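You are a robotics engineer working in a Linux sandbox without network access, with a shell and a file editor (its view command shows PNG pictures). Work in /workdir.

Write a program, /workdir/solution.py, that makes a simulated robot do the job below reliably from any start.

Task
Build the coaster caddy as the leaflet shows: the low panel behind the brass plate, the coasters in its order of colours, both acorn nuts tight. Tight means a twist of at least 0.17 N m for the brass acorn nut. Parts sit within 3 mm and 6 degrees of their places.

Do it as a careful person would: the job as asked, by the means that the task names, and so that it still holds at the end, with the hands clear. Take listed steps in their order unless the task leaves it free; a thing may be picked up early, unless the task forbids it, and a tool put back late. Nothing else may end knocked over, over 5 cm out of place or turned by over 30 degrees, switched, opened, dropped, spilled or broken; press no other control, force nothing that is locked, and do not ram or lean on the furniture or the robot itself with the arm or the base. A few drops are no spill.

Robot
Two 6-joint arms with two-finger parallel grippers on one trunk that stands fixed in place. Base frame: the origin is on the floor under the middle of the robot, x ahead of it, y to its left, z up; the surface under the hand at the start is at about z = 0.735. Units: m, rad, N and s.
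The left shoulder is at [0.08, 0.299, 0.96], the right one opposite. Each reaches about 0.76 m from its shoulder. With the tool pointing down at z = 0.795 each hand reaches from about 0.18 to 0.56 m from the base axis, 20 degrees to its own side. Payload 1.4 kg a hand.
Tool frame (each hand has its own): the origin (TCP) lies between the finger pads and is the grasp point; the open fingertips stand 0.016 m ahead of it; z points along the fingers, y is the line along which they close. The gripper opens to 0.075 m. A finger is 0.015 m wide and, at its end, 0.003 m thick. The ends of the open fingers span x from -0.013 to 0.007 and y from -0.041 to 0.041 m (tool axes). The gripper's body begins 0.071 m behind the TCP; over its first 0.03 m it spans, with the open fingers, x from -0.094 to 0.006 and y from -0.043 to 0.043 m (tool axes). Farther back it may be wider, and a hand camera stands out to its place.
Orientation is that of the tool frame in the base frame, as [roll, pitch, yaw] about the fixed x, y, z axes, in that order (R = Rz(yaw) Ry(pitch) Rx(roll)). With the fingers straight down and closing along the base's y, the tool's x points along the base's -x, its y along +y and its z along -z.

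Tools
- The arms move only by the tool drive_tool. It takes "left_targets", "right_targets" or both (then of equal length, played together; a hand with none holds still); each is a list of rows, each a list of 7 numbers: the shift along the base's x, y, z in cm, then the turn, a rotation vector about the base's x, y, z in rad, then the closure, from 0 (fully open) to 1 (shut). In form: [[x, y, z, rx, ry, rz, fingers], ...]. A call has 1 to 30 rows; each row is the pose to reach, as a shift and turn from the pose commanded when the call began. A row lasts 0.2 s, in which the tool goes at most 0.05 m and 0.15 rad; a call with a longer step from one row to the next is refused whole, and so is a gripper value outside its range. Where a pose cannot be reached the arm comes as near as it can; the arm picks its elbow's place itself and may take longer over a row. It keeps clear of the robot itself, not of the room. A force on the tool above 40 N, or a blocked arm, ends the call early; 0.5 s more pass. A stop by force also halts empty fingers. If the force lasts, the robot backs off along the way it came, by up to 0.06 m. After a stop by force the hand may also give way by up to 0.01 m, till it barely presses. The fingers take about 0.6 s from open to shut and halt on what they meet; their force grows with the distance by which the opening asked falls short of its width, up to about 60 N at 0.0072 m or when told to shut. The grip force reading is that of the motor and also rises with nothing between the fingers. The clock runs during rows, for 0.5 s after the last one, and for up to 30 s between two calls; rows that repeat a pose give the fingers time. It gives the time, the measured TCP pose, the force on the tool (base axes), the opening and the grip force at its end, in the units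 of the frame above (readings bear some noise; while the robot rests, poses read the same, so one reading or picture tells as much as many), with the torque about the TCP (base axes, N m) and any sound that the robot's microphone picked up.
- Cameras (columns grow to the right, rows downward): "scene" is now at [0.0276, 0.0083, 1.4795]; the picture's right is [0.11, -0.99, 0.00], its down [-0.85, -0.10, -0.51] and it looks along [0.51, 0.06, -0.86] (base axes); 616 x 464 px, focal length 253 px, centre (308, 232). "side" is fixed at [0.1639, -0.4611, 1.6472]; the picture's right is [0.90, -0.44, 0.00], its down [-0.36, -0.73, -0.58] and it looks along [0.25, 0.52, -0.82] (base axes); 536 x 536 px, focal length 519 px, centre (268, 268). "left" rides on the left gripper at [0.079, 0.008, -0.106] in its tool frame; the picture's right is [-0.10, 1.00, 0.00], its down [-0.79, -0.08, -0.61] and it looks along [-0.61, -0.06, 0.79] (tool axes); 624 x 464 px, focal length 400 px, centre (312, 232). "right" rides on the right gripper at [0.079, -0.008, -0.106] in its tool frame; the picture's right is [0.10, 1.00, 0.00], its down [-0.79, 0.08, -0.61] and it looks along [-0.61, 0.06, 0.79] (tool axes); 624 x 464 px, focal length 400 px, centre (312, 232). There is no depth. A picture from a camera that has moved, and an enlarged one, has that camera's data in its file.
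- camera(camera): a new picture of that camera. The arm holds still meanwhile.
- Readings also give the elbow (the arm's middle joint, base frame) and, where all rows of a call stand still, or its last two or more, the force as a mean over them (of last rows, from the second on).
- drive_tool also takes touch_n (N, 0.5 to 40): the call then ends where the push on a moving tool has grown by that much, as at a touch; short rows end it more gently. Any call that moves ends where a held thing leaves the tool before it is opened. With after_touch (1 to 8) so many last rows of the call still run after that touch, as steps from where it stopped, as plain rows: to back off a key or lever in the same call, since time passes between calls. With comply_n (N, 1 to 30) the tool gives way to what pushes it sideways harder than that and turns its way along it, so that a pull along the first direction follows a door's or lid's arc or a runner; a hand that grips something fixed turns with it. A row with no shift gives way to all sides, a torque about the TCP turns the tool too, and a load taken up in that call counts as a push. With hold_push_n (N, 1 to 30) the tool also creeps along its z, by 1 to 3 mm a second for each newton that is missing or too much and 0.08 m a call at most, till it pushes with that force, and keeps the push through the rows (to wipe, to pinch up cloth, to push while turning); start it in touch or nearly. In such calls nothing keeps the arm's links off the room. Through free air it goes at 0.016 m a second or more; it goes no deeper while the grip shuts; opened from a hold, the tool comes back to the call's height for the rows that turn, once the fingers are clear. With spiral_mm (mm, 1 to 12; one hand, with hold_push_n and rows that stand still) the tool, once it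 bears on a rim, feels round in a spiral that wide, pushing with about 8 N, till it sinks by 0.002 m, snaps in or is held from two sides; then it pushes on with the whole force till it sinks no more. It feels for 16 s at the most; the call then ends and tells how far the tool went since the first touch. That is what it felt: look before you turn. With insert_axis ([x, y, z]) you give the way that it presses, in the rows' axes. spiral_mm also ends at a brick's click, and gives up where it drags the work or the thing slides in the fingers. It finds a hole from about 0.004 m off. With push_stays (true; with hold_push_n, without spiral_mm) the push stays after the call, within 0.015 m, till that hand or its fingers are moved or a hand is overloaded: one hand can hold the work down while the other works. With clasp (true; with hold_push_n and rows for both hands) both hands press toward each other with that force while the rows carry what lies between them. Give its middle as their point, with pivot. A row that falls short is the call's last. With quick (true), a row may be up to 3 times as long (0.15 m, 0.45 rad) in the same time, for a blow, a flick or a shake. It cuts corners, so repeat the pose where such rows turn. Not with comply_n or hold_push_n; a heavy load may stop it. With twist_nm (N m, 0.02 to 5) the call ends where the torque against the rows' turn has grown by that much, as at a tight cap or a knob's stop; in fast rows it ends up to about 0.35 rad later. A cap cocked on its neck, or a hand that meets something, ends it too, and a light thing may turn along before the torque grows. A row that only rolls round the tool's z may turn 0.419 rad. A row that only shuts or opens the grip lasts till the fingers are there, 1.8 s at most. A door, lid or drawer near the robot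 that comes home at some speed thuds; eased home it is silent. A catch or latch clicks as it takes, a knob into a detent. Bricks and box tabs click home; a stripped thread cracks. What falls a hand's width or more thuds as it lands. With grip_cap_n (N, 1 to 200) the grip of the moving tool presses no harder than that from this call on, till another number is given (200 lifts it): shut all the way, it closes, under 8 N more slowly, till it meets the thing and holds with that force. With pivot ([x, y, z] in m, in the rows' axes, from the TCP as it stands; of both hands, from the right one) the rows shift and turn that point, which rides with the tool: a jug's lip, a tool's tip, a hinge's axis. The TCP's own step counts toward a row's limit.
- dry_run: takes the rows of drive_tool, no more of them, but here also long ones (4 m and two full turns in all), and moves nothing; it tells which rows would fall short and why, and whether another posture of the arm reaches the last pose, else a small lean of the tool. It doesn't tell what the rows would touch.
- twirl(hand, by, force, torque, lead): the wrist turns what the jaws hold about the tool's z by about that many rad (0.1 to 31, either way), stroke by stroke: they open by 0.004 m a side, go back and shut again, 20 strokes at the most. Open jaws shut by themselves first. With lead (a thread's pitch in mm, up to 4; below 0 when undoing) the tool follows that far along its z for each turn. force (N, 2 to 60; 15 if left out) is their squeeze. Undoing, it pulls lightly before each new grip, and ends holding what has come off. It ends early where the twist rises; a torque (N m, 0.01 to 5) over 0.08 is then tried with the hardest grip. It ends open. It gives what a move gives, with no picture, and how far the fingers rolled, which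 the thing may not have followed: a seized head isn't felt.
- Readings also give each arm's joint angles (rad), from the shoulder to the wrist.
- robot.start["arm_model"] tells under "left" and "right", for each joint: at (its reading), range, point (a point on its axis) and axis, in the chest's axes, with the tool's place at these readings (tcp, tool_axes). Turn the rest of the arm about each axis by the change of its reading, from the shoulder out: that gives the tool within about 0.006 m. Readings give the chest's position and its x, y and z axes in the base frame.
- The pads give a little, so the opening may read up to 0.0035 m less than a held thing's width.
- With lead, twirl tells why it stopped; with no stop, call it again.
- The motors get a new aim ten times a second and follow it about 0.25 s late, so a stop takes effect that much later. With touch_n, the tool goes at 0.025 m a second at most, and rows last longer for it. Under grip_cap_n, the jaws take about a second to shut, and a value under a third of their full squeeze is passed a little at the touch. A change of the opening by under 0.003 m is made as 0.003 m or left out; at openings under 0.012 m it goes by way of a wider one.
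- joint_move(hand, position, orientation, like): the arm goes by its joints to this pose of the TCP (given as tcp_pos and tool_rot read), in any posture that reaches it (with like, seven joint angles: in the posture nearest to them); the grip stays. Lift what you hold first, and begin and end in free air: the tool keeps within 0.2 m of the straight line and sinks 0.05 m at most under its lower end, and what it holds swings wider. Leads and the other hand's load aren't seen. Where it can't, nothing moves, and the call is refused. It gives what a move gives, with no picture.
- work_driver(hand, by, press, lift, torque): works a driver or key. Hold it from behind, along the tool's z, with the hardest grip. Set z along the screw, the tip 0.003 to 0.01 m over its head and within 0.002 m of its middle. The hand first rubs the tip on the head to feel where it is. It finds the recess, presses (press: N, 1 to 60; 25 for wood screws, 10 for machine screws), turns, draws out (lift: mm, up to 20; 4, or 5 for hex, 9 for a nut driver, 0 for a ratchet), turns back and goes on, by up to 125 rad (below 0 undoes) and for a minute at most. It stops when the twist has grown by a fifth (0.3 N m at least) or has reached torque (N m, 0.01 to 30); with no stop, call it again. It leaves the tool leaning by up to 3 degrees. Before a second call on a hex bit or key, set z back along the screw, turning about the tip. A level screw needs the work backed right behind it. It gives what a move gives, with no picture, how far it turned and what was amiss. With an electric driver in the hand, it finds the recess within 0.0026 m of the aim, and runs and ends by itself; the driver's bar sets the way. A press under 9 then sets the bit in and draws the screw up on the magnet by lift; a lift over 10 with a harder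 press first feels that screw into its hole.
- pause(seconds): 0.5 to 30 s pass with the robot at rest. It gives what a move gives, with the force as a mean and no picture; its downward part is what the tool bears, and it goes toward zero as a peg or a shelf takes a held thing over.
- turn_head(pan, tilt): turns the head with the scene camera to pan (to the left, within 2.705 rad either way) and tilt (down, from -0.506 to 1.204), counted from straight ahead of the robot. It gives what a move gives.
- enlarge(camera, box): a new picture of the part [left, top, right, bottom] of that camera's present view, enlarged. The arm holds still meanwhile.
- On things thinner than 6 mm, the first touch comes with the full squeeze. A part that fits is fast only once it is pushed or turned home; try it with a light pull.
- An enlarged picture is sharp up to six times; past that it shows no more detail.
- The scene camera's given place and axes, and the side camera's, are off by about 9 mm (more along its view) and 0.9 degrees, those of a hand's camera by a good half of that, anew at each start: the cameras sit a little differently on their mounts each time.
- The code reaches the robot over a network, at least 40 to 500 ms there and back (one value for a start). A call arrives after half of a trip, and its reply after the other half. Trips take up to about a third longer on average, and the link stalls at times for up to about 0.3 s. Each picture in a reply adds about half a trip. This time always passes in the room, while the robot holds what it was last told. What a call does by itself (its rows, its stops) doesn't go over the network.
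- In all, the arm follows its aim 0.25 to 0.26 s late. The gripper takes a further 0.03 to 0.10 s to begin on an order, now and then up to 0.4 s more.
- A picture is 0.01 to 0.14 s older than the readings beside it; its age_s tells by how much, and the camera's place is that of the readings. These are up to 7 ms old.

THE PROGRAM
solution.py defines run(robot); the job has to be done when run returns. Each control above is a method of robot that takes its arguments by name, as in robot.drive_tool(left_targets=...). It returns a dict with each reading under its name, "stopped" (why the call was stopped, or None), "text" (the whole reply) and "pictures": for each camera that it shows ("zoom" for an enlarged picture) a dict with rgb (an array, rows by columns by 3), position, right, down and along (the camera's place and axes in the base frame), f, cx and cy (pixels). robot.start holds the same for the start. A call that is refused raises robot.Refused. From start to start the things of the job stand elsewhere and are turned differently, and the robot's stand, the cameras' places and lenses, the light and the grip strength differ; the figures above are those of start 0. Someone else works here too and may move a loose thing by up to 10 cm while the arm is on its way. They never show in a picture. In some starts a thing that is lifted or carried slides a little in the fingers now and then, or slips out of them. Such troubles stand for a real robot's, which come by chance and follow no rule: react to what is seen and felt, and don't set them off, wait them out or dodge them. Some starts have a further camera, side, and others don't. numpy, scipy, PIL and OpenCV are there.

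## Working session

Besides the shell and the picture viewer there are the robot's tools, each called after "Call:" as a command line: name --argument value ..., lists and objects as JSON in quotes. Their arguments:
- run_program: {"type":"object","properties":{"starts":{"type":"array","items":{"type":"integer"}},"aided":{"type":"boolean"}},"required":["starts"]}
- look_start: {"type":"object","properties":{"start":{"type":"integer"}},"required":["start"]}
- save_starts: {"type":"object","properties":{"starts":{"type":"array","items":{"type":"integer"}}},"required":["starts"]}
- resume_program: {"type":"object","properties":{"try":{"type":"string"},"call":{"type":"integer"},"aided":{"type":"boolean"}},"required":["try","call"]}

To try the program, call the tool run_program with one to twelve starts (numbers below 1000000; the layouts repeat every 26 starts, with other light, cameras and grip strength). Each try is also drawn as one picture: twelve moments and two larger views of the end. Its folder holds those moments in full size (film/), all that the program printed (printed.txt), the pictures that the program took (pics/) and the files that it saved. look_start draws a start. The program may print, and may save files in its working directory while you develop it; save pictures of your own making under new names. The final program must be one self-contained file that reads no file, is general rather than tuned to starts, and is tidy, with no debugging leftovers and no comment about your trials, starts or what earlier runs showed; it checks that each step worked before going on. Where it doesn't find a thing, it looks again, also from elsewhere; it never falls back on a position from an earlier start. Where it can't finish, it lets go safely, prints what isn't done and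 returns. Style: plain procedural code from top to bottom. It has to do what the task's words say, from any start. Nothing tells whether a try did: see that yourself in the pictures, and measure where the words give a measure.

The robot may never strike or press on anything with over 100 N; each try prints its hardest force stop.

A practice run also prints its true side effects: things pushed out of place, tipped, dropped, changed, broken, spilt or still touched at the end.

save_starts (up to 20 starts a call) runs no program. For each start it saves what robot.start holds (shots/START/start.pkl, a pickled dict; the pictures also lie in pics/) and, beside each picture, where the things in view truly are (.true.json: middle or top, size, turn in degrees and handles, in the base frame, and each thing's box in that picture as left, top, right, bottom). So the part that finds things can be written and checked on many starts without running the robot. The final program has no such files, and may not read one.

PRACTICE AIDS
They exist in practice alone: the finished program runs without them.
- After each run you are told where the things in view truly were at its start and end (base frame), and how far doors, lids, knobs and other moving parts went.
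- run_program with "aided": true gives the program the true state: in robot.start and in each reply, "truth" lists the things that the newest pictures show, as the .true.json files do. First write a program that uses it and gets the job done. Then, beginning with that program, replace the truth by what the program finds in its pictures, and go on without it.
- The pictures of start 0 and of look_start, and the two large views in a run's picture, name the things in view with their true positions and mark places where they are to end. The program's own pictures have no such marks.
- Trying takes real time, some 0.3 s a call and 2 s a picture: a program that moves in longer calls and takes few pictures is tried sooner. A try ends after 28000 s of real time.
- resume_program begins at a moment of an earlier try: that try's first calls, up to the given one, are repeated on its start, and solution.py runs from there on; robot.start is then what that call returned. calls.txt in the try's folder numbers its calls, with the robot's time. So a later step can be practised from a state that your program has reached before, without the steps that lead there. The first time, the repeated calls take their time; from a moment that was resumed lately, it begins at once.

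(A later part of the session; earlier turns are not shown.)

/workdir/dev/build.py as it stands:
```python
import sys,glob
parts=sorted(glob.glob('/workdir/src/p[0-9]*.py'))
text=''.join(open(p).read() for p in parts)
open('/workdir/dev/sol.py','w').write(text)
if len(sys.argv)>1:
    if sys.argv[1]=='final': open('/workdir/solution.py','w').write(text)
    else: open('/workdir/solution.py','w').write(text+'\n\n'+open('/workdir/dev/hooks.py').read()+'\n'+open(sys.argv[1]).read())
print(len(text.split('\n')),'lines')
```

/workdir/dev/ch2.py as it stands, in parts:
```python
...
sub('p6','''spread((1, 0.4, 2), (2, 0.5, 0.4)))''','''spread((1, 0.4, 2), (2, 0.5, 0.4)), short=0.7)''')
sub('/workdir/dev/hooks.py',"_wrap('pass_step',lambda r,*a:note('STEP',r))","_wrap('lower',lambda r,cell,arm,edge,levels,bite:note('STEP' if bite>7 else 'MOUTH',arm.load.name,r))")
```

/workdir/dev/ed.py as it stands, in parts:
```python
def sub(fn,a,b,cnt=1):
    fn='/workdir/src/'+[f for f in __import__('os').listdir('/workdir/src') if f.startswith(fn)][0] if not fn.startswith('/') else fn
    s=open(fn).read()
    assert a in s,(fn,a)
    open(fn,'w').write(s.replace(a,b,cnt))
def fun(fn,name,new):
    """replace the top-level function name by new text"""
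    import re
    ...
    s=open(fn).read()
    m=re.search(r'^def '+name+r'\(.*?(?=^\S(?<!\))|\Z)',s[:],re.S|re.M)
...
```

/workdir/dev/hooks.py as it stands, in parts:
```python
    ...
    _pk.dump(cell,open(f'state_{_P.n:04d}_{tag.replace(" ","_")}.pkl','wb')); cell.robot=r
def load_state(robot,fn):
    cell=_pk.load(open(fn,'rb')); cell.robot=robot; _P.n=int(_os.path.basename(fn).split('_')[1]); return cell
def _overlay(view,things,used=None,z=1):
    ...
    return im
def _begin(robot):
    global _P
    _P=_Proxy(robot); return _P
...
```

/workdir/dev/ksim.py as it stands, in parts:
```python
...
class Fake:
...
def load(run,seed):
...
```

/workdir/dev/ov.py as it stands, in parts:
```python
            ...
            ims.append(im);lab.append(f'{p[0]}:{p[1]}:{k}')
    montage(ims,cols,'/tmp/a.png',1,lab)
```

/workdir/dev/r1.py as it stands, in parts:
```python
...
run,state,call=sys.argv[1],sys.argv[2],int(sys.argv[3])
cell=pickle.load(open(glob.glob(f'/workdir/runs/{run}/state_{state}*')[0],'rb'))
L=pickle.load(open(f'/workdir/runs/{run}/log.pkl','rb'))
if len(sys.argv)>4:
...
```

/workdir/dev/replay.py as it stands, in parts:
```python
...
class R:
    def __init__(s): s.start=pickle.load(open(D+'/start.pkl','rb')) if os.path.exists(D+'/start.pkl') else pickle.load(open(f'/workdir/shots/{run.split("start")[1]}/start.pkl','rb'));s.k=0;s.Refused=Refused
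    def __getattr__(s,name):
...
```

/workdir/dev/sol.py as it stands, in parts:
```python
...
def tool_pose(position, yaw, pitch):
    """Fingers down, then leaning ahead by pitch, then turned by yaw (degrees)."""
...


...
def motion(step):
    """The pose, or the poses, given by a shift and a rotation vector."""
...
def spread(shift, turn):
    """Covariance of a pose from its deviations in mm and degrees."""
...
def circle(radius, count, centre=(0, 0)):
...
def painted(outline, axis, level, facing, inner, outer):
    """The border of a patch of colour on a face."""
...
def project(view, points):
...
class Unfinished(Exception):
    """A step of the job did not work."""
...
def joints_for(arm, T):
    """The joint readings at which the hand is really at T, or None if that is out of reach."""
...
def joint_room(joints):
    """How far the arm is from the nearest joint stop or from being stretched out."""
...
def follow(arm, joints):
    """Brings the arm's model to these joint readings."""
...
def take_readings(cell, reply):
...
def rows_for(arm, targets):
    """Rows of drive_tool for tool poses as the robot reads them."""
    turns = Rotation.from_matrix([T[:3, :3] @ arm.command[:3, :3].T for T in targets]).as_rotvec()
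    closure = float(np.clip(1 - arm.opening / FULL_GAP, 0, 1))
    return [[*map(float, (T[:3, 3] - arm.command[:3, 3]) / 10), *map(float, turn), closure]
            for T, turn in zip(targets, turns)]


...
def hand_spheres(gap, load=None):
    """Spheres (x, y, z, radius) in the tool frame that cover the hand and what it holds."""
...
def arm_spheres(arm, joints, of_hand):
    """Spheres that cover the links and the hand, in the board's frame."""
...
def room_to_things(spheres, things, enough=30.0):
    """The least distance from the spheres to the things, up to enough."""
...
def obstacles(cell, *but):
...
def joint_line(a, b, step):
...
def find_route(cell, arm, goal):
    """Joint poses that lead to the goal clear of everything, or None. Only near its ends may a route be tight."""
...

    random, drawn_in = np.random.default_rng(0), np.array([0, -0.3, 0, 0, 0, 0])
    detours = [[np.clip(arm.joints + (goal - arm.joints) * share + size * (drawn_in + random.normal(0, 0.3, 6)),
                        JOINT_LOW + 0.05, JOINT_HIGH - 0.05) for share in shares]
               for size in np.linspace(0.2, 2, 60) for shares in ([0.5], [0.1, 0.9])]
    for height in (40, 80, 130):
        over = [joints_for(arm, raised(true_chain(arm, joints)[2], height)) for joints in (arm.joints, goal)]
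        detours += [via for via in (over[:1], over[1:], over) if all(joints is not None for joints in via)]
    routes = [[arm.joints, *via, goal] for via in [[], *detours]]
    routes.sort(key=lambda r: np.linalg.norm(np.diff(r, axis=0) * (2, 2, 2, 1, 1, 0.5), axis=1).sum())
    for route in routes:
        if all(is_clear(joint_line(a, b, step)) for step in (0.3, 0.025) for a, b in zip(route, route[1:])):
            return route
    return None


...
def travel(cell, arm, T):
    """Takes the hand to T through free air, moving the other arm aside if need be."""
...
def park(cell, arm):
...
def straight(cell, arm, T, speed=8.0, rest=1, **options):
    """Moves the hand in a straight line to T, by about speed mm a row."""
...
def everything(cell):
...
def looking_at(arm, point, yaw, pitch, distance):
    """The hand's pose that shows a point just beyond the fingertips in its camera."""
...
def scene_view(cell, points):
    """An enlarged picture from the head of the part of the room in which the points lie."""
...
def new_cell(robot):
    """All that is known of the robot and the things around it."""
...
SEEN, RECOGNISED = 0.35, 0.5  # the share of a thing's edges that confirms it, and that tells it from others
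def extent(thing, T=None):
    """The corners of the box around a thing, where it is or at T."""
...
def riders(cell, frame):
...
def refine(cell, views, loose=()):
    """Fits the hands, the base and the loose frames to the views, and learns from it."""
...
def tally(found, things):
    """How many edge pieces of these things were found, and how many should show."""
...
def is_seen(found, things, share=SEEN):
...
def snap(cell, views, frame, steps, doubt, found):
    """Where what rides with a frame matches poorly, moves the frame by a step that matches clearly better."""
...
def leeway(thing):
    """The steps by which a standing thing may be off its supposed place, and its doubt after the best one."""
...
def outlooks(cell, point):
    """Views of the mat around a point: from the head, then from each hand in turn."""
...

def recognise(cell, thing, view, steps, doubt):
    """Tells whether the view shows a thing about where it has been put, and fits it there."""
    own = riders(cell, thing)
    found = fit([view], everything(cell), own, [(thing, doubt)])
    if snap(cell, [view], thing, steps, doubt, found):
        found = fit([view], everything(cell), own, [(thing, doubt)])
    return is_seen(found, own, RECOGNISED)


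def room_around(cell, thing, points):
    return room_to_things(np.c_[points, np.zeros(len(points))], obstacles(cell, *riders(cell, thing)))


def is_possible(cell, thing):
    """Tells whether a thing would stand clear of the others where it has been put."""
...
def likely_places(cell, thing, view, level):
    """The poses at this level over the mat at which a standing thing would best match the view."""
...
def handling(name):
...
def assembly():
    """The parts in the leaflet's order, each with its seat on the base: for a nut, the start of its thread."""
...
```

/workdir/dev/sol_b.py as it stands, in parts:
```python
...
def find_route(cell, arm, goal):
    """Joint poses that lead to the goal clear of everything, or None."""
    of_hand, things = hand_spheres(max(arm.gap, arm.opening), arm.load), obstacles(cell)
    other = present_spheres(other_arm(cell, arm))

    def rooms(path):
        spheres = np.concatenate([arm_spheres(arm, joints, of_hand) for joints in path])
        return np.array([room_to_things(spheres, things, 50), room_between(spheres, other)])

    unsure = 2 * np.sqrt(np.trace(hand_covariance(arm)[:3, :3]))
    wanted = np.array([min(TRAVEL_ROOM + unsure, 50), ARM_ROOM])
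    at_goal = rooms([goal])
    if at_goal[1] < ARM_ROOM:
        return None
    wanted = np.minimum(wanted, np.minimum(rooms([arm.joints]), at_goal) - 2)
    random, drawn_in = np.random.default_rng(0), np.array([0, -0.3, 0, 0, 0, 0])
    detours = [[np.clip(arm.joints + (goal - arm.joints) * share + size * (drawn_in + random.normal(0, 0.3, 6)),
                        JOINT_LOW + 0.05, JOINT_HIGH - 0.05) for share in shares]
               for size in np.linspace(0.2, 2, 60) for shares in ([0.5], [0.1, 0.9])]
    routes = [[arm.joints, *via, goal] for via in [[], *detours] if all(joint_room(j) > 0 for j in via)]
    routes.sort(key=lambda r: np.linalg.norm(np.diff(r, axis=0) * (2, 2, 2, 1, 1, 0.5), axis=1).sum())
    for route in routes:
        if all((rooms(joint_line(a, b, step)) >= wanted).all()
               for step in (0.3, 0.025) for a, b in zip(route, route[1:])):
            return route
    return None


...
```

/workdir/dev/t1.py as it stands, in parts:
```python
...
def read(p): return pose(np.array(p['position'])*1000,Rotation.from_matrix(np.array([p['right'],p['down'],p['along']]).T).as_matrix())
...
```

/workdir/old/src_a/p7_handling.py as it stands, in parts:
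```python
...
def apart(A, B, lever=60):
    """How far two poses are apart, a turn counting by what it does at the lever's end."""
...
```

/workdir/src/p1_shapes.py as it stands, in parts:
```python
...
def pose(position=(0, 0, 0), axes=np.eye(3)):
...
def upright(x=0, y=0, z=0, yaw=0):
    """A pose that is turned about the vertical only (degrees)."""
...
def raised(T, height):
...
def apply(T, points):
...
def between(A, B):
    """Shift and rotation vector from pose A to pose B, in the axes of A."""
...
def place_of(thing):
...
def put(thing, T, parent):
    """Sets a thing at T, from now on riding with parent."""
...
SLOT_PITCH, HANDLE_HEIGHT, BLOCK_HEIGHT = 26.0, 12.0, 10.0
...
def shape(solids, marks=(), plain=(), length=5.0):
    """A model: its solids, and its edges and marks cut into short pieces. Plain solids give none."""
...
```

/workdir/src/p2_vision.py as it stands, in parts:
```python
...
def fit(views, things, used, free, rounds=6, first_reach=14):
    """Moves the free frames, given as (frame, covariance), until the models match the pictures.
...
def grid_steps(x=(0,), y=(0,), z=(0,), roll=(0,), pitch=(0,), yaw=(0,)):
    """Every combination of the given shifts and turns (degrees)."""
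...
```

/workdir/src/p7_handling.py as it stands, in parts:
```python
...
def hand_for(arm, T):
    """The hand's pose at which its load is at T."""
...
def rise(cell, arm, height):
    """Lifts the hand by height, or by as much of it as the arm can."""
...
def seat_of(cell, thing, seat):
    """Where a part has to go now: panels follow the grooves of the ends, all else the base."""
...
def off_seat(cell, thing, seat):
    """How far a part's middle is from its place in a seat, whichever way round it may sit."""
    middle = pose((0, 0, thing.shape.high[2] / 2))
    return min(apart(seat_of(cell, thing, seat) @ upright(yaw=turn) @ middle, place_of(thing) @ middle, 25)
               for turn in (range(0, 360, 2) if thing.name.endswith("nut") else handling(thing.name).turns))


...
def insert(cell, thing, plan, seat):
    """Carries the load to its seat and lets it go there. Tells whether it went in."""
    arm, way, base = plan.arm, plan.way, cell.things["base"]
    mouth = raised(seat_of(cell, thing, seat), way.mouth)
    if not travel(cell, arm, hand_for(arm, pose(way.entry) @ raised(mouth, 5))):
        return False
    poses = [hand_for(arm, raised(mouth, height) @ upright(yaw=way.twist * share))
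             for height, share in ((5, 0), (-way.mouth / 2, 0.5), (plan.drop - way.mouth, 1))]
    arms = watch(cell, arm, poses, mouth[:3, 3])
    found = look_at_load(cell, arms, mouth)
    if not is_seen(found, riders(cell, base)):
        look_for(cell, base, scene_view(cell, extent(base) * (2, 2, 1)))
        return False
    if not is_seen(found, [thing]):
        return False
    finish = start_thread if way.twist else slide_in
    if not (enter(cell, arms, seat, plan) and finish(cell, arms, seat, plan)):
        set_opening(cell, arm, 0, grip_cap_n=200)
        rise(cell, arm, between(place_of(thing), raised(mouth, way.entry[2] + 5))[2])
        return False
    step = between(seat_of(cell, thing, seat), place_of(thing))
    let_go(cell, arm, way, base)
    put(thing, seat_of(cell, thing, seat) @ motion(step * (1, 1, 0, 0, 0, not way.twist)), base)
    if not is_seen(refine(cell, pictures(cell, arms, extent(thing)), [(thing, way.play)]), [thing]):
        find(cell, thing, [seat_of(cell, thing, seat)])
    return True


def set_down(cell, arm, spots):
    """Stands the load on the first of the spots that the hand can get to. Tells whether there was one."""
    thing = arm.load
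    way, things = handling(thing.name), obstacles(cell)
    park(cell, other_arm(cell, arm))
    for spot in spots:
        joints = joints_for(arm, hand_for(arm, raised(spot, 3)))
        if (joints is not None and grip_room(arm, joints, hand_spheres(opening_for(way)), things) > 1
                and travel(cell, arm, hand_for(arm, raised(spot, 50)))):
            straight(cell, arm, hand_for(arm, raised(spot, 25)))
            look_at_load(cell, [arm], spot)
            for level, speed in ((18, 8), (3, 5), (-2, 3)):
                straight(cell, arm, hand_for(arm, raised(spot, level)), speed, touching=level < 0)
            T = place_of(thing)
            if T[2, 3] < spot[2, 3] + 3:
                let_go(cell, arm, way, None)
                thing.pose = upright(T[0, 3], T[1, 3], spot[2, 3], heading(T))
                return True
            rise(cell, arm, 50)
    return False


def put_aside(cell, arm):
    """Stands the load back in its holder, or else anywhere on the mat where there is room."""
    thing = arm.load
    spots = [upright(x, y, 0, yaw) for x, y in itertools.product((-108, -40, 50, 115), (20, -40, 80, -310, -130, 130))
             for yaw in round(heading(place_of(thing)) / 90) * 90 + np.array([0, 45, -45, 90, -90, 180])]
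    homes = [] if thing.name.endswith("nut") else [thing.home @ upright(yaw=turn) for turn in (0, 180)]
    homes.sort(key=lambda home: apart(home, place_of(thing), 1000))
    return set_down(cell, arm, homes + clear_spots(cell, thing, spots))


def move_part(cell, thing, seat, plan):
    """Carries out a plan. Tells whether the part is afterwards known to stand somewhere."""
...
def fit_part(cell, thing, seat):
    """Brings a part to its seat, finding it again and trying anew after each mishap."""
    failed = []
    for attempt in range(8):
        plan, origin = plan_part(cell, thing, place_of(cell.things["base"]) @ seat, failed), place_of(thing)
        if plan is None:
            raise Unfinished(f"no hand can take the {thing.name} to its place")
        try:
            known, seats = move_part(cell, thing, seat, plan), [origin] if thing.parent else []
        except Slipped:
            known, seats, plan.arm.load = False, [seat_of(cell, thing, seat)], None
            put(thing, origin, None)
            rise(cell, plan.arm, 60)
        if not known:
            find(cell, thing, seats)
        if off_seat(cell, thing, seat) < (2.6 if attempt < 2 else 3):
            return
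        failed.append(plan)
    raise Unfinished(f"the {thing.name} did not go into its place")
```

```bash
cd /workdir/dev; export OMP_NUM_THREADS=1; cat > ch4.py <<'EOF'
from ed import *
sub('p4','''    routes = [[arm.joints, *via, goal] for via in [[], *detours]]
''','''    routes = [[arm.joints, *via, goal] for via in [[], *detours] if all(joint_room(j) > 0 for j in via)]
''')
fun('p5','recognise','''
def recognise(cell, thing, view, steps, doubt, share=RECOGNISED):
    """Tells whether the view shows a thing about where it has been put, and fits it there."""
    own = riders(cell, thing)
    found = fit([view], everything(cell), own, [(thing, doubt)])
    if snap(cell, [view], thing, steps, doubt, found):
        found = fit([view], everything(cell), own, [(thing, doubt)])
    return is_seen(found, own, share)
''')
fun('p5','room_around','''
def room_around(cell, thing, points, *but):
    return room_to_things(np.c_[points, np.zeros(len(points))], obstacles(cell, *riders(cell, thing), *but))
''')
fun('p5','look_for','''
def look_for(cell, thing, view, seat=None):
    """Tells whether a view shows a thing: on or over its seat, where it was, or anywhere on the mat."""
    was, parent = place_of(thing), thing.parent
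    if seat is not None:
        thing.parent, thing.pose, way = cell.things["base"], seat, handling(thing.name)
        heights = grid_steps(z=np.arange(0, way.mouth, 2))
        if recognise(cell, thing, view, heights, 2 * way.play, SEEN if parent else RECOGNISED):
            return True
    put(thing, was, parent)
    levels = (BLOCK_HEIGHT, 0) if thing.name == "handle" else (0,)
    for T in ([] if parent else [was]) + [T for level in levels for T in likely_places(cell, thing, view, level)]:
        put(thing, T, None)
        if recognise(cell, thing, view, *leeway(thing)) and is_possible(cell, thing):
            return True
    put(thing, was, parent)
    return False


def check_base(cell, found):
    """Tells whether a fit agrees with the base's place. Where it doesn't, looks for the base."""
    base = cell.things["base"]
    good, count = tally(found, riders(cell, base))
    if count < 100 or good > SEEN * count:
        return True
    look_for(cell, base, scene_view(cell, extent(base) * (2, 2, 1)))
    return False
''')
fun('p5','find','''
def find(cell, thing, seat=None):
    """Looks for a thing from one place after another."""
    for view in outlooks(cell, place_of(thing)[:3, 3] * (1, 1, 0)):
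        check_base(cell, refine(cell, [view]))
        if look_for(cell, thing, view, seat):
            return
    raise Unfinished(f"the {thing.name} is nowhere to be seen standing on the board")
''')
sub('p7','''    if not is_seen(found, riders(cell, base)):
        look_for(cell, base, scene_view(cell, extent(base) * (2, 2, 1)))
        return False
    if not is_seen(found, [thing]):
        return False
''','''    if not (check_base(cell, found) and is_seen(found, [thing])):
        return False
''')
sub('p7','''        find(cell, thing, [seat_of(cell, thing, seat)])
    return True
''','''        find(cell, thing, seat)
    return True
''')
sub('p7','''    """How far a part's middle is from its place in a seat, whichever way round it may sit."""
    middle = pose((0, 0, thing.shape.high[2] / 2))
    return min(apart(seat_of(cell, thing, seat) @ upright(yaw=turn) @ middle, place_of(thing) @ middle, 25)
''','''    """How far a part's middle is from its place in a seat, whichever way round it may sit. It can't lie deeper."""
    seat, middle = seat_of(cell, thing, seat), pose((0, 0, thing.shape.high[2] / 2))
    T = raised(place_of(thing), max(0, between(place_of(thing), seat)[2]))
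    return min(apart(seat @ upright(yaw=turn) @ middle, T @ middle, 25)
''')
sub('p7','''            known, seats = move_part(cell, thing, seat, plan), [origin] if thing.parent else []
        except Slipped:
            known, seats, plan.arm.load = False, [seat_of(cell, thing, seat)], None
            put(thing, origin, None)
            rise(cell, plan.arm, 60)
        if not known:
            find(cell, thing, seats)
''','''            if not move_part(cell, thing, seat, plan):
                find(cell, thing, seat if thing.parent else None)
        except Slipped:
            plan.arm.load = None
            put(thing, origin, None)
            rise(cell, plan.arm, 60)
            find(cell, thing, seat)
''')
sub('p7','''    homes = [] if thing.name.endswith("nut") else [thing.home @ upright(yaw=turn) for turn in (0, 180)]
''','''    free = room_around(cell, thing, apply(thing.home, thing.shape.middle), cell.things["board"]) > 3
    homes = [thing.home @ upright(yaw=turn) for turn in (0, 180) if free and not thing.name.endswith("nut")]
''')
sub('p7','''                straight(cell, arm, hand_for(arm, raised(spot, level)), speed, touching=level < 0)
            T = place_of(thing)
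''','''                straight(cell, arm, hand_for(arm, raised(spot, level)), speed, touching=level < 0)
                T = place_of(thing)
                if T[2, 3] > spot[2, 3] + level + 5:
                    break
''')
EOF
python3 ch4.py; python3 build.py; sed -n '/^def set_down/,/^def move_part/p' ../src/p7_handling.py; cat ../src/p2_vision.py
```

```text
1822 lines
def set_down(cell, arm, spots):
    """Stands the load on the first of the spots that the hand can get to. Tells whether there was one."""
    thing = arm.load
    way, things = handling(thing.name), obstacles(cell)
    park(cell, other_arm(cell, arm))
    for spot in spots:
        joints = joints_for(arm, hand_for(arm, raised(spot, 3)))
        if (joints is not None and grip_room(arm, joints, hand_spheres(opening_for(way)), things) > 1
                and travel(cell, arm, hand_for(arm, raised(spot, 50)))):
            straight(cell, arm, hand_for(arm, raised(spot, 25)))
            look_at_load(cell, [arm], spot)
            for level, speed in ((18, 8), (3, 5), (-2, 3)):
                straight(cell, arm, hand_for(arm, raised(spot, level)), speed, touching=level < 0)
                T = place_of(thing)
                if T[2, 3] > spot[2, 3] + level + 5:
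                    break
            if T[2, 3] < spot[2, 3] + 3:
                let_go(cell, arm, way, None)
                thing.pose = upright(T[0, 3], T[1, 3], spot[2, 3], heading(T))
                return True
            rise(cell, arm, 50)
    return False


def put_aside(cell, arm):
    """Stands the load back in its holder, or else anywhere on the mat where there is room."""
    thing = arm.load
    spots = [upright(x, y, 0, yaw) for x, y in itertools.product((-108, -40, 50, 115), (20, -40, 80, -310, -130, 130))
             for yaw in round(heading(place_of(thing)) / 90) * 90 + np.array([0, 45, -45, 90, -90, 180])]
    free = room_around(cell, thing, apply(thing.home, thing.shape.middle), cell.things["board"]) > 3
    homes = [thing.home @ upright(yaw=turn) for turn in (0, 180) if free and not thing.name.endswith("nut")]
    homes.sort(key=lambda home: apart(home, place_of(thing), 1000))
    return set_down(cell, arm, homes + clear_spots(cell, thing, spots))


def move_part(cell, thing, seat, plan):


# ---------------------------------------------------------------- vision

EDGE_WORTH = 0.4  # neighbouring pieces of an edge err alike, so each counts for less than one measurement


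def new_view(picture, eye):
    """A picture, taken from the place of the frame eye."""
    rgb = np.asarray(picture["rgb"], np.float32)
    return Record(image=cv2.GaussianBlur(rgb, (0, 0), 0.6), f=picture["f"], eye=eye,
                  centre=np.array([picture["cx"], picture["cy"]]) - 0.5, size=np.array(rgb.shape[1::-1]))


def to_pixels(view, points):
    """Pixels of points that are given in the camera's own frame."""
    return points[..., :2] / np.maximum(points[..., 2:], 1.0) * view.f + view.centre


def project(view, points):
    return to_pixels(view, apply(inverse(place_of(view.eye)), points))


def colour_of(material, light):
    return SIDE_COLOURS[material] + (TOP_COLOURS - SIDE_COLOURS)[material] * light[:, None]


def cast(view, pixels, things):
    """What each pixel should show: point, distance, material, colour and the thing's index."""
    camera = place_of(view.eye)
    rays = unit(np.c_[(pixels - view.centre) / view.f, np.ones(len(pixels))]) @ camera[:3, :3].T
    distance, material = np.full(len(rays), 5000.0), np.full(len(rays), UNKNOWN)
    light, owner = np.ones(len(rays)), np.full(len(rays), -1)
    for index, thing in enumerate(things):
        T = place_of(thing)
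        origin, ways = apply(inverse(T), camera[:3, 3]), rays @ T[:3, :3]
        for s in thing.shape.solids:
            middle = (s.low + s.high) / 2 - origin
            near = np.flatnonzero(middle @ middle - (ways @ middle) ** 2 < np.sum((s.high - s.low) ** 2) / 4)
            slope = s.planes[:, :3] @ ways[near].T + 1e-12
            meet = -(s.planes[:, :3] @ origin + s.planes[:, 3])[:, None] / slope
            entries = np.where(slope < 0, meet, -np.inf)
            entry, leave = entries.max(0), np.where(slope > 0, meet, np.inf).min(0)
            hit = (entry > 0) & (entry < leave) & (entry < distance[near])
            face, near = entries[:, hit].argmax(0), near[hit]
            distance[near], material[near], owner[near] = entry[hit], s.materials[face], index
            light[near] = np.clip(s.planes[face, :3] @ T[2, :3], 0, 1)
    return Record(point=camera[:3, 3] + rays * distance[:, None], distance=distance, material=material,
                  light=light, colour=colour_of(material, light), owner=owner)


def facing_edges(thing, origin):
    """The edge pieces of a thing that face a camera, shifted as far as their rounding makes them seem."""
    model, T = thing.shape, place_of(thing)
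    sight = unit(apply(inverse(T), origin) - model.middle)
    a, b = (model.n1 * sight).sum(1), (model.n2 * sight).sum(1)
    cosine, mark = (model.n1 * model.n2).sum(1), model.paint[:, 0] >= 0
    rim, ridge = (a > 0) != (b > 0), unit(model.n1 + model.n2)
    outward = unit(np.cross(model.half, sight))
    outward *= np.sign((outward * np.where(mark[:, None], np.cross(model.half, model.n1), ridge))
                       .sum(1, keepdims=True))
    core = model.middle - model.rounding * (model.n1 + model.n2) / (1.001 + cosine[:, None])
    points = core + model.rounding * np.where(rim[:, None], outward, ridge)
    keep = np.where(mark, a > 0.2, np.where(cosine < 0.8, np.maximum(a, b) > 0.12, rim))
    R = T[:3, :3].T
    return apply(T, points[keep]), model.half[keep] @ R, outward[keep] @ R, model.paint[keep]


def subset(record, chosen):
    return Record(**{key: value[chosen] for key, value in vars(record).items()})


def expected_edges(view, things, used):
    """The edge pieces of the used things that the view should show with some contrast."""
    camera = place_of(view.eye)
    found = [facing_edges(thing, camera[:3, 3]) for thing in used]
    e = Record(**{key: np.concatenate(parts)
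                  for key, parts in zip(("point", "half", "outward", "paint"), zip(*found))})
    numbers = {id(thing): index for index, thing in enumerate(things)}
    e.owner = np.repeat([numbers[id(thing)] for thing in used], [len(f[0]) for f in found])
    e.pixel = project(view, e.point)
    e.along = project(view, e.point + e.half) - e.pixel
    e.length = np.linalg.norm(e.along, axis=1)
    e = subset(e, (e.pixel > 6).all(1) & (e.pixel < view.size - 7).all(1) & (e.length > 0.7)
               & ((e.point - camera[:3, 3]) @ camera[:3, 2] > 30))
    e.across = unit(e.along[:, ::-1] * [1, -1])
    e.across *= np.sign(((project(view, e.point + e.outward) - e.pixel) * e.across).sum(1, keepdims=True))
    e.distance, e.line = np.linalg.norm(e.point - camera[:3, 3], axis=1), e.paint[:, 0] == LINE
    aside = np.where(e.line, 4.0, 2.0)[:, None] * e.across
    both = cast(view, np.r_[e.pixel - aside, e.pixel + aside], things)
    inner, outer = subset(both, slice(len(aside))), subset(both, slice(len(aside), None))
    mark, slack = e.paint[:, :1] >= 0, 4 + 8 * e.distance / view.f
    first = np.where(mark, colour_of(e.paint[:, 0], inner.light), inner.colour)
    second = np.where(mark, colour_of(e.paint[:, 1], outer.light), outer.colour)
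    e.step, e.tones = unit(second - first), tones(second) - tones(first)
    e.contrast = np.linalg.norm(second - first, axis=1) / (np.linalg.norm(first + second, axis=1) / 2 + 30)
    seen = (inner.owner == e.owner) & (np.abs(inner.distance - e.distance) < 3 * slack)
    seen &= (np.minimum(inner.distance, outer.distance) > e.distance - slack - 4) & (outer.material != ROBOT)
    seen &= ~mark[:, 0] | (outer.owner == e.owner)
    seen &= np.where(e.line, (inner.material == MAT) & (outer.material == MAT), e.contrast > 0.2)
    return subset(e, seen)


def find_edges(view, e, reach):
    """Offset in pixels from each expected piece to the edge in the picture, and how clear that is."""
    span = int(np.ceil(reach.max()))
    across, along = np.arange(-span - 3, span + 4), np.linspace(-0.85, 0.85, 5)
    grid = (e.pixel[:, None, None] + across[:, None, None] * e.across[:, None, None]
            + along[:, None] * e.along[:, None, None]).astype(np.float32)
    strip = cv2.remap(view.image, grid.reshape(len(grid), -1, 2), None, cv2.INTER_LINEAR,
                      borderMode=cv2.BORDER_REPLICATE).reshape(len(grid), -1, len(along), 3).mean(2)
    step = ((strip[:, 3:-1] - strip[:, 1:-3]) * e.step[:, None]).sum(2)
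    level = np.linalg.norm(strip[:, 3:-1] + strip[:, 1:-3], axis=2) / 2 + 30
    grey = strip.mean(2)
    dip, slant = (grey[:, 4:] + grey[:, :-4]) / 2 - grey[:, 2:-2], np.abs(grey[:, 4:] - grey[:, :-4])
    thin = (dip - slant / 2) / (grey[:, 2:-2] + 20) / 0.025 * (dip < grey[:, 2:-2] / 4)
    signal = np.where(e.line[:, None], dip, step)
    clear = np.where(e.line[:, None], thin, step / level / (0.45 * e.contrast[:, None].clip(0.3, 0.9)))
    before, here, after, offsets = signal[:, :-2], signal[:, 1:-1], signal[:, 2:], across[3:-3]
    peak = (here >= before) & (here > after) & (np.abs(offsets) <= reach[:, None] + 0.5)
    clear = peak * clear[:, 1:-1].clip(0, 1) * (0.6 + 0.4 * here / np.maximum(here.max(1, keepdims=True), 1e-6))
    best = np.arange(len(grid)), (clear * np.exp(-0.5 * (offsets / (0.6 * reach[:, None])) ** 2)).argmax(1)
    fine = 0.5 * (before - after)[best] / np.minimum((before - 2 * here + after)[best], -1e-6)
    return offsets[best[1]] + fine.clip(-0.5, 0.5), np.where(clear[best] > 0.3, clear[best], 0)


def edge_slopes(view, e, things, frames):
    """How many pixels each edge piece moves for small motions of the frames."""
    camera = place_of(view.eye)
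    local = apply(inverse(camera), e.point)
    slope = (np.c_[e.across, -(e.across * local[:, :2]).sum(1) / local[:, 2]]
             * view.f / local[:, 2:]) @ camera[:3, :3].T
    blocks = []
    for frame in frames:
        T = place_of(frame)
        sign = np.array([rides_with(t, frame) for t in things], float)[e.owner] - rides_with(view.eye, frame)
        blocks += [sign[:, None] * part @ T[:3, :3] for part in (slope, np.cross(e.point - T[:3, 3], slope))]
    return np.hstack(blocks)


def fit(views, things, used, free, rounds=6, first_reach=14):
    """Moves the free frames, given as (frame, covariance), until the models match the pictures.

    Returns each frame's new covariance and, for each used thing, how many of its edge pieces
    should show and the share of them that was found.
    """
    frames, starts = [f for f, _ in free], [f.pose for f, _ in free]
    prior = np.zeros((6 * len(free),) * 2)
    for k, (_, covariance) in enumerate(free):
        prior[6 * k:6 * k + 6, 6 * k:6 * k + 6] = covariance
    stiffness, covariance, limits = np.linalg.inv(prior), prior, np.geomspace(first_reach, 2, rounds - 1)
    for limit in [*limits, 2]:
        rows = [np.zeros((0, 5 + len(prior)))]
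        for view in views:
            e = expected_edges(view, things, used)
            if len(e.point):
                J = edge_slopes(view, e, things, frames)
                reach = np.clip(3 * np.sqrt(((J @ prior) * J).sum(1)), 2, limit)
                offset, clear = find_edges(view, e, reach)
                noise = np.maximum(np.hypot(0.35, 0.15 * view.f / e.distance), reach / 4)
                rows.append(np.c_[offset, clear * ~(e.line & (reach > 5)), noise, e.owner, e.line, J])
        rows = np.concatenate(rows)
        (offset, clear, noise, owner, line), J = rows[:, :5].T, rows[:, 5:]
        moved = np.concatenate([between(start, frame.pose) for start, frame in zip(starts, frames)])
        step = np.zeros(len(prior))
        for _ in range(6):
            weight = EDGE_WORTH * clear / (noise ** 2 + (offset - J @ step) ** 2)
            covariance = np.linalg.inv(J.T @ (J * weight[:, None]) + stiffness)
            step = covariance @ (J.T @ (weight * offset) - stiffness @ moved)
        for k, frame in enumerate(frames):
            frame.pose = frame.pose @ motion(step[6 * k:6 * k + 6])
    good = (clear > 0) & (np.abs(offset - J @ step) < 2 * noise)
    own = {t.name: (owner == k) & (line == 0) for k, t in enumerate(things)}
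    return Record(covariance={f.name: covariance[6 * k:6 * k + 6, 6 * k:6 * k + 6] for k, f in enumerate(frames)},
                  count={name: int(m.sum()) for name, m in own.items()},
                  share={name: good[m].sum() / max(m.sum(), 1) for name, m in own.items()},
                  overall=good[line == 0].sum() / max((line == 0).sum(), 20))


def tones(colours):
    """Brightness and two hues; a change of light or colour cast only adds a constant to them."""
    r, g, b = np.moveaxis(np.log(colours + 12.0), -1, 0)
    return np.stack([g, 2 * (r - g), 2 * (b - g)], -1).astype(np.float32)


def pixel_grid(low, high, count):
    gap = np.sqrt(np.prod(high - low) / count)
    return np.mgrid[low[0] + gap / 2:high[0]:gap, low[1] + gap / 2:high[1]:gap].reshape(2, -1).T


def tone_image(view, blur, hiding):
    """The picture's tones, and as a fourth layer where none of the hiding things is in the way."""
    columns, lines = view.size // 8
    pixels = (np.mgrid[:lines, :columns].reshape(2, -1).T[:, ::-1] + 0.5) * 8 - 0.5
    free = (cast(view, pixels, hiding).owner < 0).reshape(lines, columns).astype(np.float32)
    free = cv2.resize(cv2.erode(free, np.ones((3, 3))), tuple(view.size))
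    return np.dstack([cv2.GaussianBlur(tones(view.image), (0, 0), blur), free])


def likeness(view, layers, points, expected):
    """For each set of points in the camera's frame, how well the picture follows the expected tones."""
    seen = cv2.remap(layers, to_pixels(view, points).astype(np.float32), None, cv2.INTER_LINEAR)
    weight = seen[..., 3:] > 0.99
    total = weight.sum(1, keepdims=True) + 1e-3
    a, b = [(x - (x * weight).sum(1, keepdims=True) / total) * weight for x in (seen[..., :3], expected)]
    match = (a * b).sum((1, 2)) / np.sqrt((a * a).sum((1, 2)) * (b * b).sum((1, 2)) + 1e-3)
    return match * np.minimum(1, total[:, 0, 0] / (0.2 * len(expected)))


def rough_fit(view, things, hiding, frame, covariance, seed=0):
    """Random search for the pose of a frame that carries the camera, by the colours of the picture."""
    random, start = np.random.default_rng(seed), frame.pose
    mean, scatter, stiffness = np.zeros(6), 1.5 * covariance, np.linalg.inv(covariance)
    to_eye = inverse(place_of(view.eye)) @ place_of(frame)
    for blur, count in ((9, 1500), (8, 500), (6, 400), (5, 300), (4, 300), (3, 300), (2, 200), (2, 200)):
        hits = cast(view, pixel_grid(-0.08 * view.size, 1.08 * view.size, 2000), things)
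        hits = subset(hits, hits.owner >= 0)
        points, expected = hits.point.astype(np.float32), tones(hits.colour)
        steps = random.multivariate_normal(mean, scatter, count)
        outer = place_of(frame) @ inverse(frame.pose) @ start
        cameras = (to_eye @ np.linalg.inv(outer @ motion(steps))).astype(np.float32)
        scores = likeness(view, tone_image(view, blur, hiding), apply(cameras, points), expected)
        best = steps[np.argsort(0.002 * ((steps @ stiffness) * steps).sum(1) - scores)[:25]]
        scatter = 0.15 * scatter + (best - mean).T @ (best - mean) / len(best) * 0.5 + np.cov(best.T) * 0.5
        mean = best[:12].mean(0)
        frame.pose = start @ motion(mean)
    return scores.max()


def sweep(view, things, used, frame, steps, blur):
    """How well the edges of the used things would match the picture after each step of the frame."""
    e, T = expected_edges(view, things, used), place_of(frame)
    if len(e.point) < 8:
        return np.zeros(len(steps))
    e, scores = subset(e, slice(None, None, 1 + len(e.point) // 150)), []
    image = cv2.GaussianBlur(tones(view.image), (0, 0), blur)
    for some in np.array_split(steps, 1 + len(steps) // 5000):
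        moves = T @ motion(some) @ inverse(T)
        moves = np.linalg.inv(moves) if rides_with(view.eye, frame) else moves
        pixels = to_pixels(view, apply(inverse(place_of(view.eye)) @ moves, e.point))
        inner, outer = [cv2.remap(image, (pixels + s * 2 * blur * e.across).astype(np.float32), None,
                                  cv2.INTER_LINEAR, borderMode=cv2.BORDER_REPLICATE) for s in (-1, 1)]
        change = outer - inner
        size = np.maximum(np.linalg.norm(change, axis=2), 0.6 * np.linalg.norm(e.tones, axis=1))
        scores.append(((change * unit(e.tones)).sum(2) / size).sum(1) / (len(e.point) + 20))
    return np.concatenate(scores)


def span(limit, step):
    return step * np.arange(-(limit // step), limit // step + 1)


def grid_steps(x=(0,), y=(0,), z=(0,), roll=(0,), pitch=(0,), yaw=(0,)):
    """Every combination of the given shifts and turns (degrees)."""
    return np.array(list(itertools.product(x, y, z, roll, pitch, yaw))) * np.repeat([1, np.pi / 180], 3)
```

```bash
cd /workdir/dev; export OMP_NUM_THREADS=1; cat > k5.py <<'EOF'
"""start-up routes, and the two routes that collided"""
import sys,ksim,sol as S,numpy as np,pickle,glob,time
from sol import *
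np.set_printoptions(precision=0,suppress=True,linewidth=200)
def least(cell,arm,r):
    th=obstacles(cell);of=hand_spheres(arm.opening)
    return round(min(room_to_things(arm_spheres(arm,j,of),th,60) for a,b in zip(r,r[1:]) for j in joint_line(a,b,.02)),1)
for run,state,call,name,T,op in (('019_start86','0410',412,None,tool_pose((-90,-210,52),-90,-30),35),('019_start96','0302',330,'first burgundy coaster',tool_pose((-31,-65,128),0,55),15)):
    cell=pickle.load(open(glob.glob(f'/workdir/runs/{run}/state_{state}*')[0],'rb'))
    if name: put(cell.things[name],place_of(cell.things['base'])@assembly()[name],cell.things['base'])
    L=pickle.load(open(f'/workdir/runs/{run}/log.pkl','rb'))
    take_readings(cell,[r for n,nm,k,r in L if n<call and nm=='drive_tool'][-1]);arm=cell.arms[1];cell.robot=ksim.Fake(cell)
    if room_to_things(arm_spheres(arm, arm.joints, hand_spheres(op)), obstacles(cell)) < 8: print('rise',rise(cell,arm,40))
    arm.opening=op;r=find_route(cell,arm,joints_for(arm,T));print(run,r and (len(r),least(cell,arm,r)))
seen=set()
for fn in sorted(glob.glob('/workdir/runs/01[5-9]*/state*ready.pkl')):
    d=fn.rsplit('/',1)[0];k=d.split('start')[1]
    if k in seen or not glob.glob(d+'/start.pkl'): continue
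    seen.add(k);t=time.time()
    ready=pickle.load(open(fn,'rb'));cell=new_cell(Record(start=pickle.load(open(d+'/start.pkl','rb'))));cell.robot=ksim.Fake(cell)
    out=[park(cell,a) for a in cell.arms]
    cell.body.pose=ready.body.pose
    for arm in cell.arms:
        arm.stand=cell.body.pose@arm.shoulder;follow(arm,arm.joints)
    for arm in cell.arms:
        out+=[travel(cell,arm,looking_at(arm,(0,140*arm.side,20),0,20,400)),park(cell,arm)]
    print(k,'ok' if all(out) else out,round(time.time()-t),end='; ')
EOF
python3 k5.py
```

```text
rise True
019_start86 (3, np.float64(14.7))
019_start96 (3, np.float64(9.7))
0 ok 1; 17 ok 1; 2 ok 1; 24 ok 1; 4 ok 1; 5 ok 1; 53 ok 1; 55 ok 2; 58 ok 1; 59 ok 1; 60 ok 1; 61 ok 1; 62 ok 1; 63 ok 1; 64 ok 1; 67 ok 1; 69 ok 1; 76 ok 1; 80 ok 1; 81 ok 1; 82 ok 1; 83 ok 1; 84 ok 1; 85 ok 1; 86 ok 1; 87 ok 1; 88 ok 1; 89 ok 1; 90 ok 1; 91 ok 1; 92 ok 1; 93 ok 1; 94 ok 1; 95 ok 1; 96 ok 1; 97 ok 1; 98 ok 1; 99 ok 1; 
```

```bash
cd /workdir/dev; export OMP_NUM_THREADS=1; (time python3 replay.py 019_start89) 2>&1 | tail -5; ls /tmp/looks/019_start89 | grep '^l04[4-9]' | tr '\n' ' '; cat t12.py | head -30; cat util.py | head -40; cat e1.py | head -20; sed -n '455,458p' ../runs/019_start89/calls.txt | cut -c1-150; wc -l ../runs/019_start89/calls.txt; head -5 ../runs/019_start89/calls.txt | cut -c1-150
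```

```text
Not done: right nut, left nut

real	5m20.190s
user	4m42.313s
sys	0m38.203s
l0442.pkl l0445.pkl l0454.pkl l0455.pkl l0458.pkl l0460.pkl l0461.pkl l0464.pkl l0466.pkl l0469.pkl l0471.pkl l0472.pkl l0475.pkl l0477.pkl l0478.pkl l0481.pkl l0483.pkl l0484.pkl l0487.pkl l0489.pkl l0490.pkl """large-slide test: python3 t12.py RUN [own]  -- pretends the load is believed higher than it is"""
import sol as S
from sol import *
import pickle,glob,sys,time
np.set_printoptions(precision=1,suppress=True,linewidth=200)
def deg(d): return np.asarray(d)*np.repeat([1,180/np.pi],3)
rng=np.random.default_rng(1)
own=len(sys.argv)>2
def go(fn,slide,turn):
    cell,views,loose,thing,seat=pickle.load(open(fn,'rb'))
    arm=next((a for a in cell.arms if a.load),None)
    if not arm: return None
    if own: views=[v for v in views if v.eye is not other_arm(cell,arm).eye]
    down=unit(-place_of(arm.grip)[2,:3]*(1,0,1))
    arm.grip.pose=arm.grip.pose@inverse(motion(np.r_[down*slide,0,turn,0]))
    S.pictures=lambda *a:views
    t=time.process_time();f=look_at_load(cell,[arm],place_of(arm.load))
    return arm.grip.pose,f.share[arm.load.name],arm.load.name,len(views),time.process_time()-t
seen=set()
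for fn in sorted(glob.glob(f'/tmp/looks/{sys.argv[1]}/l0*.pkl')):
    a=go(fn,0,0)
    if a is None or (a[2] in seen and '62' not in fn): continue
    seen.add(a[2]);out=''
    for s,t in ((12,.05),(22,-.08)):
        b=go(fn,s,t);out+=f' | {b[1]:.2f} {deg(between(a[0],b[0]))[[0,2,4]]} {b[4]:.0f}s'
    print(fn[-8:-4],a[2][:14].ljust(14),a[3],f'{a[1]:.2f}',deg(between(np.eye(4),a[0]))[[0,2,4]],out)
import pickle,numpy as np,cv2
from PIL import Image
def pics(run):
    L=pickle.load(open(f'/workdir/runs/{run}/log.pkl','rb'))
    return [dict(l[2],cam=l[1]['camera']) for l in L if l[0]=='pic']
def montage(ims,cols,fn='/tmp/m.png',scale=1.0,labels=None):
    ims=[np.ascontiguousarray(cv2.resize(i,None,fx=scale,fy=scale,interpolation=cv2.INTER_AREA if scale<1 else cv2.INTER_CUBIC) if scale!=1 else i.copy()) for i in ims]
    h=max(i.shape[0] for i in ims);w=max(i.shape[1] for i in ims)
    rows=(len(ims)+cols-1)//cols
    W=np.zeros((rows*h,cols*w,3),np.uint8)
    for k,i in enumerate(ims):
        cv2.putText(i,str(labels[k] if labels is not None else k),(3,16),0,0.55,(255,0,255),2)
        W[k//cols*h:k//cols*h+i.shape[0],k%cols*w:k%cols*w+i.shape[1]]=i
    Image.fromarray(W).save(fn)
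def wiggle(cell, arm, goal, size, top, low, rows=24):
    path=[]
    for k in range(rows):
        a=np.radians(67*(k//4)); s=size*(1,1,-1,-1)[k%4]
        path.append(hand_for(arm, raised(goal, top+(low-top)*k/(rows-1)) @ upright(s*np.cos(a), s*np.sin(a))))
    path+=[hand_for(arm, raised(goal, low))]*2
    return drive(cell, arm, [as_read(arm, joints_for(arm,T)) for T in path], touching=True)
class Done(Exception): pass
def experiment(cell, arms, seat, plan):
    arm, thing = arms[0], arms[0].load
    rng=np.random.default_rng(1); first=arm.grip.pose
    backward = unit(arm.hand.pose[:3, 0] * (1, 1, 0))
    for trial in range(NT):
        kind=KINDS[trial%len(KINDS)]
        goal = raised(seat_of(cell, thing, seat), ROD_STEP - seat[2, 3]) @ upright(*rng.normal(0,.4,2))
        goal = pose(backward*kind[0])@goal
        straight(cell, arm, hand_for(arm, raised(goal, 3)), speed=3)
        true=raised(seat_of(cell, thing, seat), ROD_STEP - seat[2, 3])
        before=between(true,place_of(thing))
        if kind[1]: wiggle(cell,arm,goal,kind[1],2,-8)
455 843.7 s enlarge
456 851.3 s drive_tool
457 851.4 s camera
458 851.5 s enlarge
490 ../runs/019_start89/calls.txt
1 1.9 s drive_tool
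2 3.3 s drive_tool
3 4.5 s turn_head
4 4.6 s camera
5 5.2 s enlarge
```

```bash
cd /workdir/dev; export OMP_NUM_THREADS=1; cat > t13.py <<'EOF'
from sol import *
import pickle,glob,sys,time
np.set_printoptions(precision=1,suppress=True,linewidth=200)
exec(open('hooks.py').read().split('def _begin')[0].split("def load_state")[1].split('\n',2)[2])
def deg(d): return np.asarray(d)*np.repeat([1,180/np.pi],3)
ims=[]
for n in (458,464,469,487):
    cell,views,loose,_,_=pickle.load(open(f'/tmp/looks/019_start89/l0{n}.pkl','rb'))
    refine(cell,views);nut=cell.things['right nut']
    nut.shape=shape(nut.shape.solids,painted(circle(2.9,10),2,0,-1,HOLE,BRASS))
    nut.pose=upright(51,-202,19.7)@motion([0,0,0,0,np.pi,0])
    for _ in range(2): f=fit(views,everything(cell),[nut],[(nut,spread(3,10))])
    print(n,f.count[nut.name],round(f.share[nut.name],2),apply(nut.pose,np.array([0,0,10.])),nut.pose[:3,2]*57)
    for v in views:
        c=project(v,apply(nut.pose,np.array([0,0,10.]))).astype(int);z=4
        im=_overlay(v,everything(cell),[nut],z);ims.append(np.pad(im,((200,200),(200,200),(0,0)))[c[1]*z:c[1]*z+400,c[0]*z:c[0]*z+400])
cv2.imwrite('/tmp/a.png',np.vstack([np.hstack(ims[::2]),np.hstack(ims[1::2])])[...,::-1])
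EOF
python3 t13.py
```

```text
458 75 0.43 [  52.  -203.     8.4] [  1.   17.9 -54.1]
464 86 0.45 [  50.8 -202.2   10.2] [ -5.2  24.3 -51.3]
469 89 0.39 [  50.7 -201.9   10.1] [  0.   23.8 -51.8]
487 84 0.44 [  50.5 -202.1   10.3] [ -0.5  21.2 -52.9]
```

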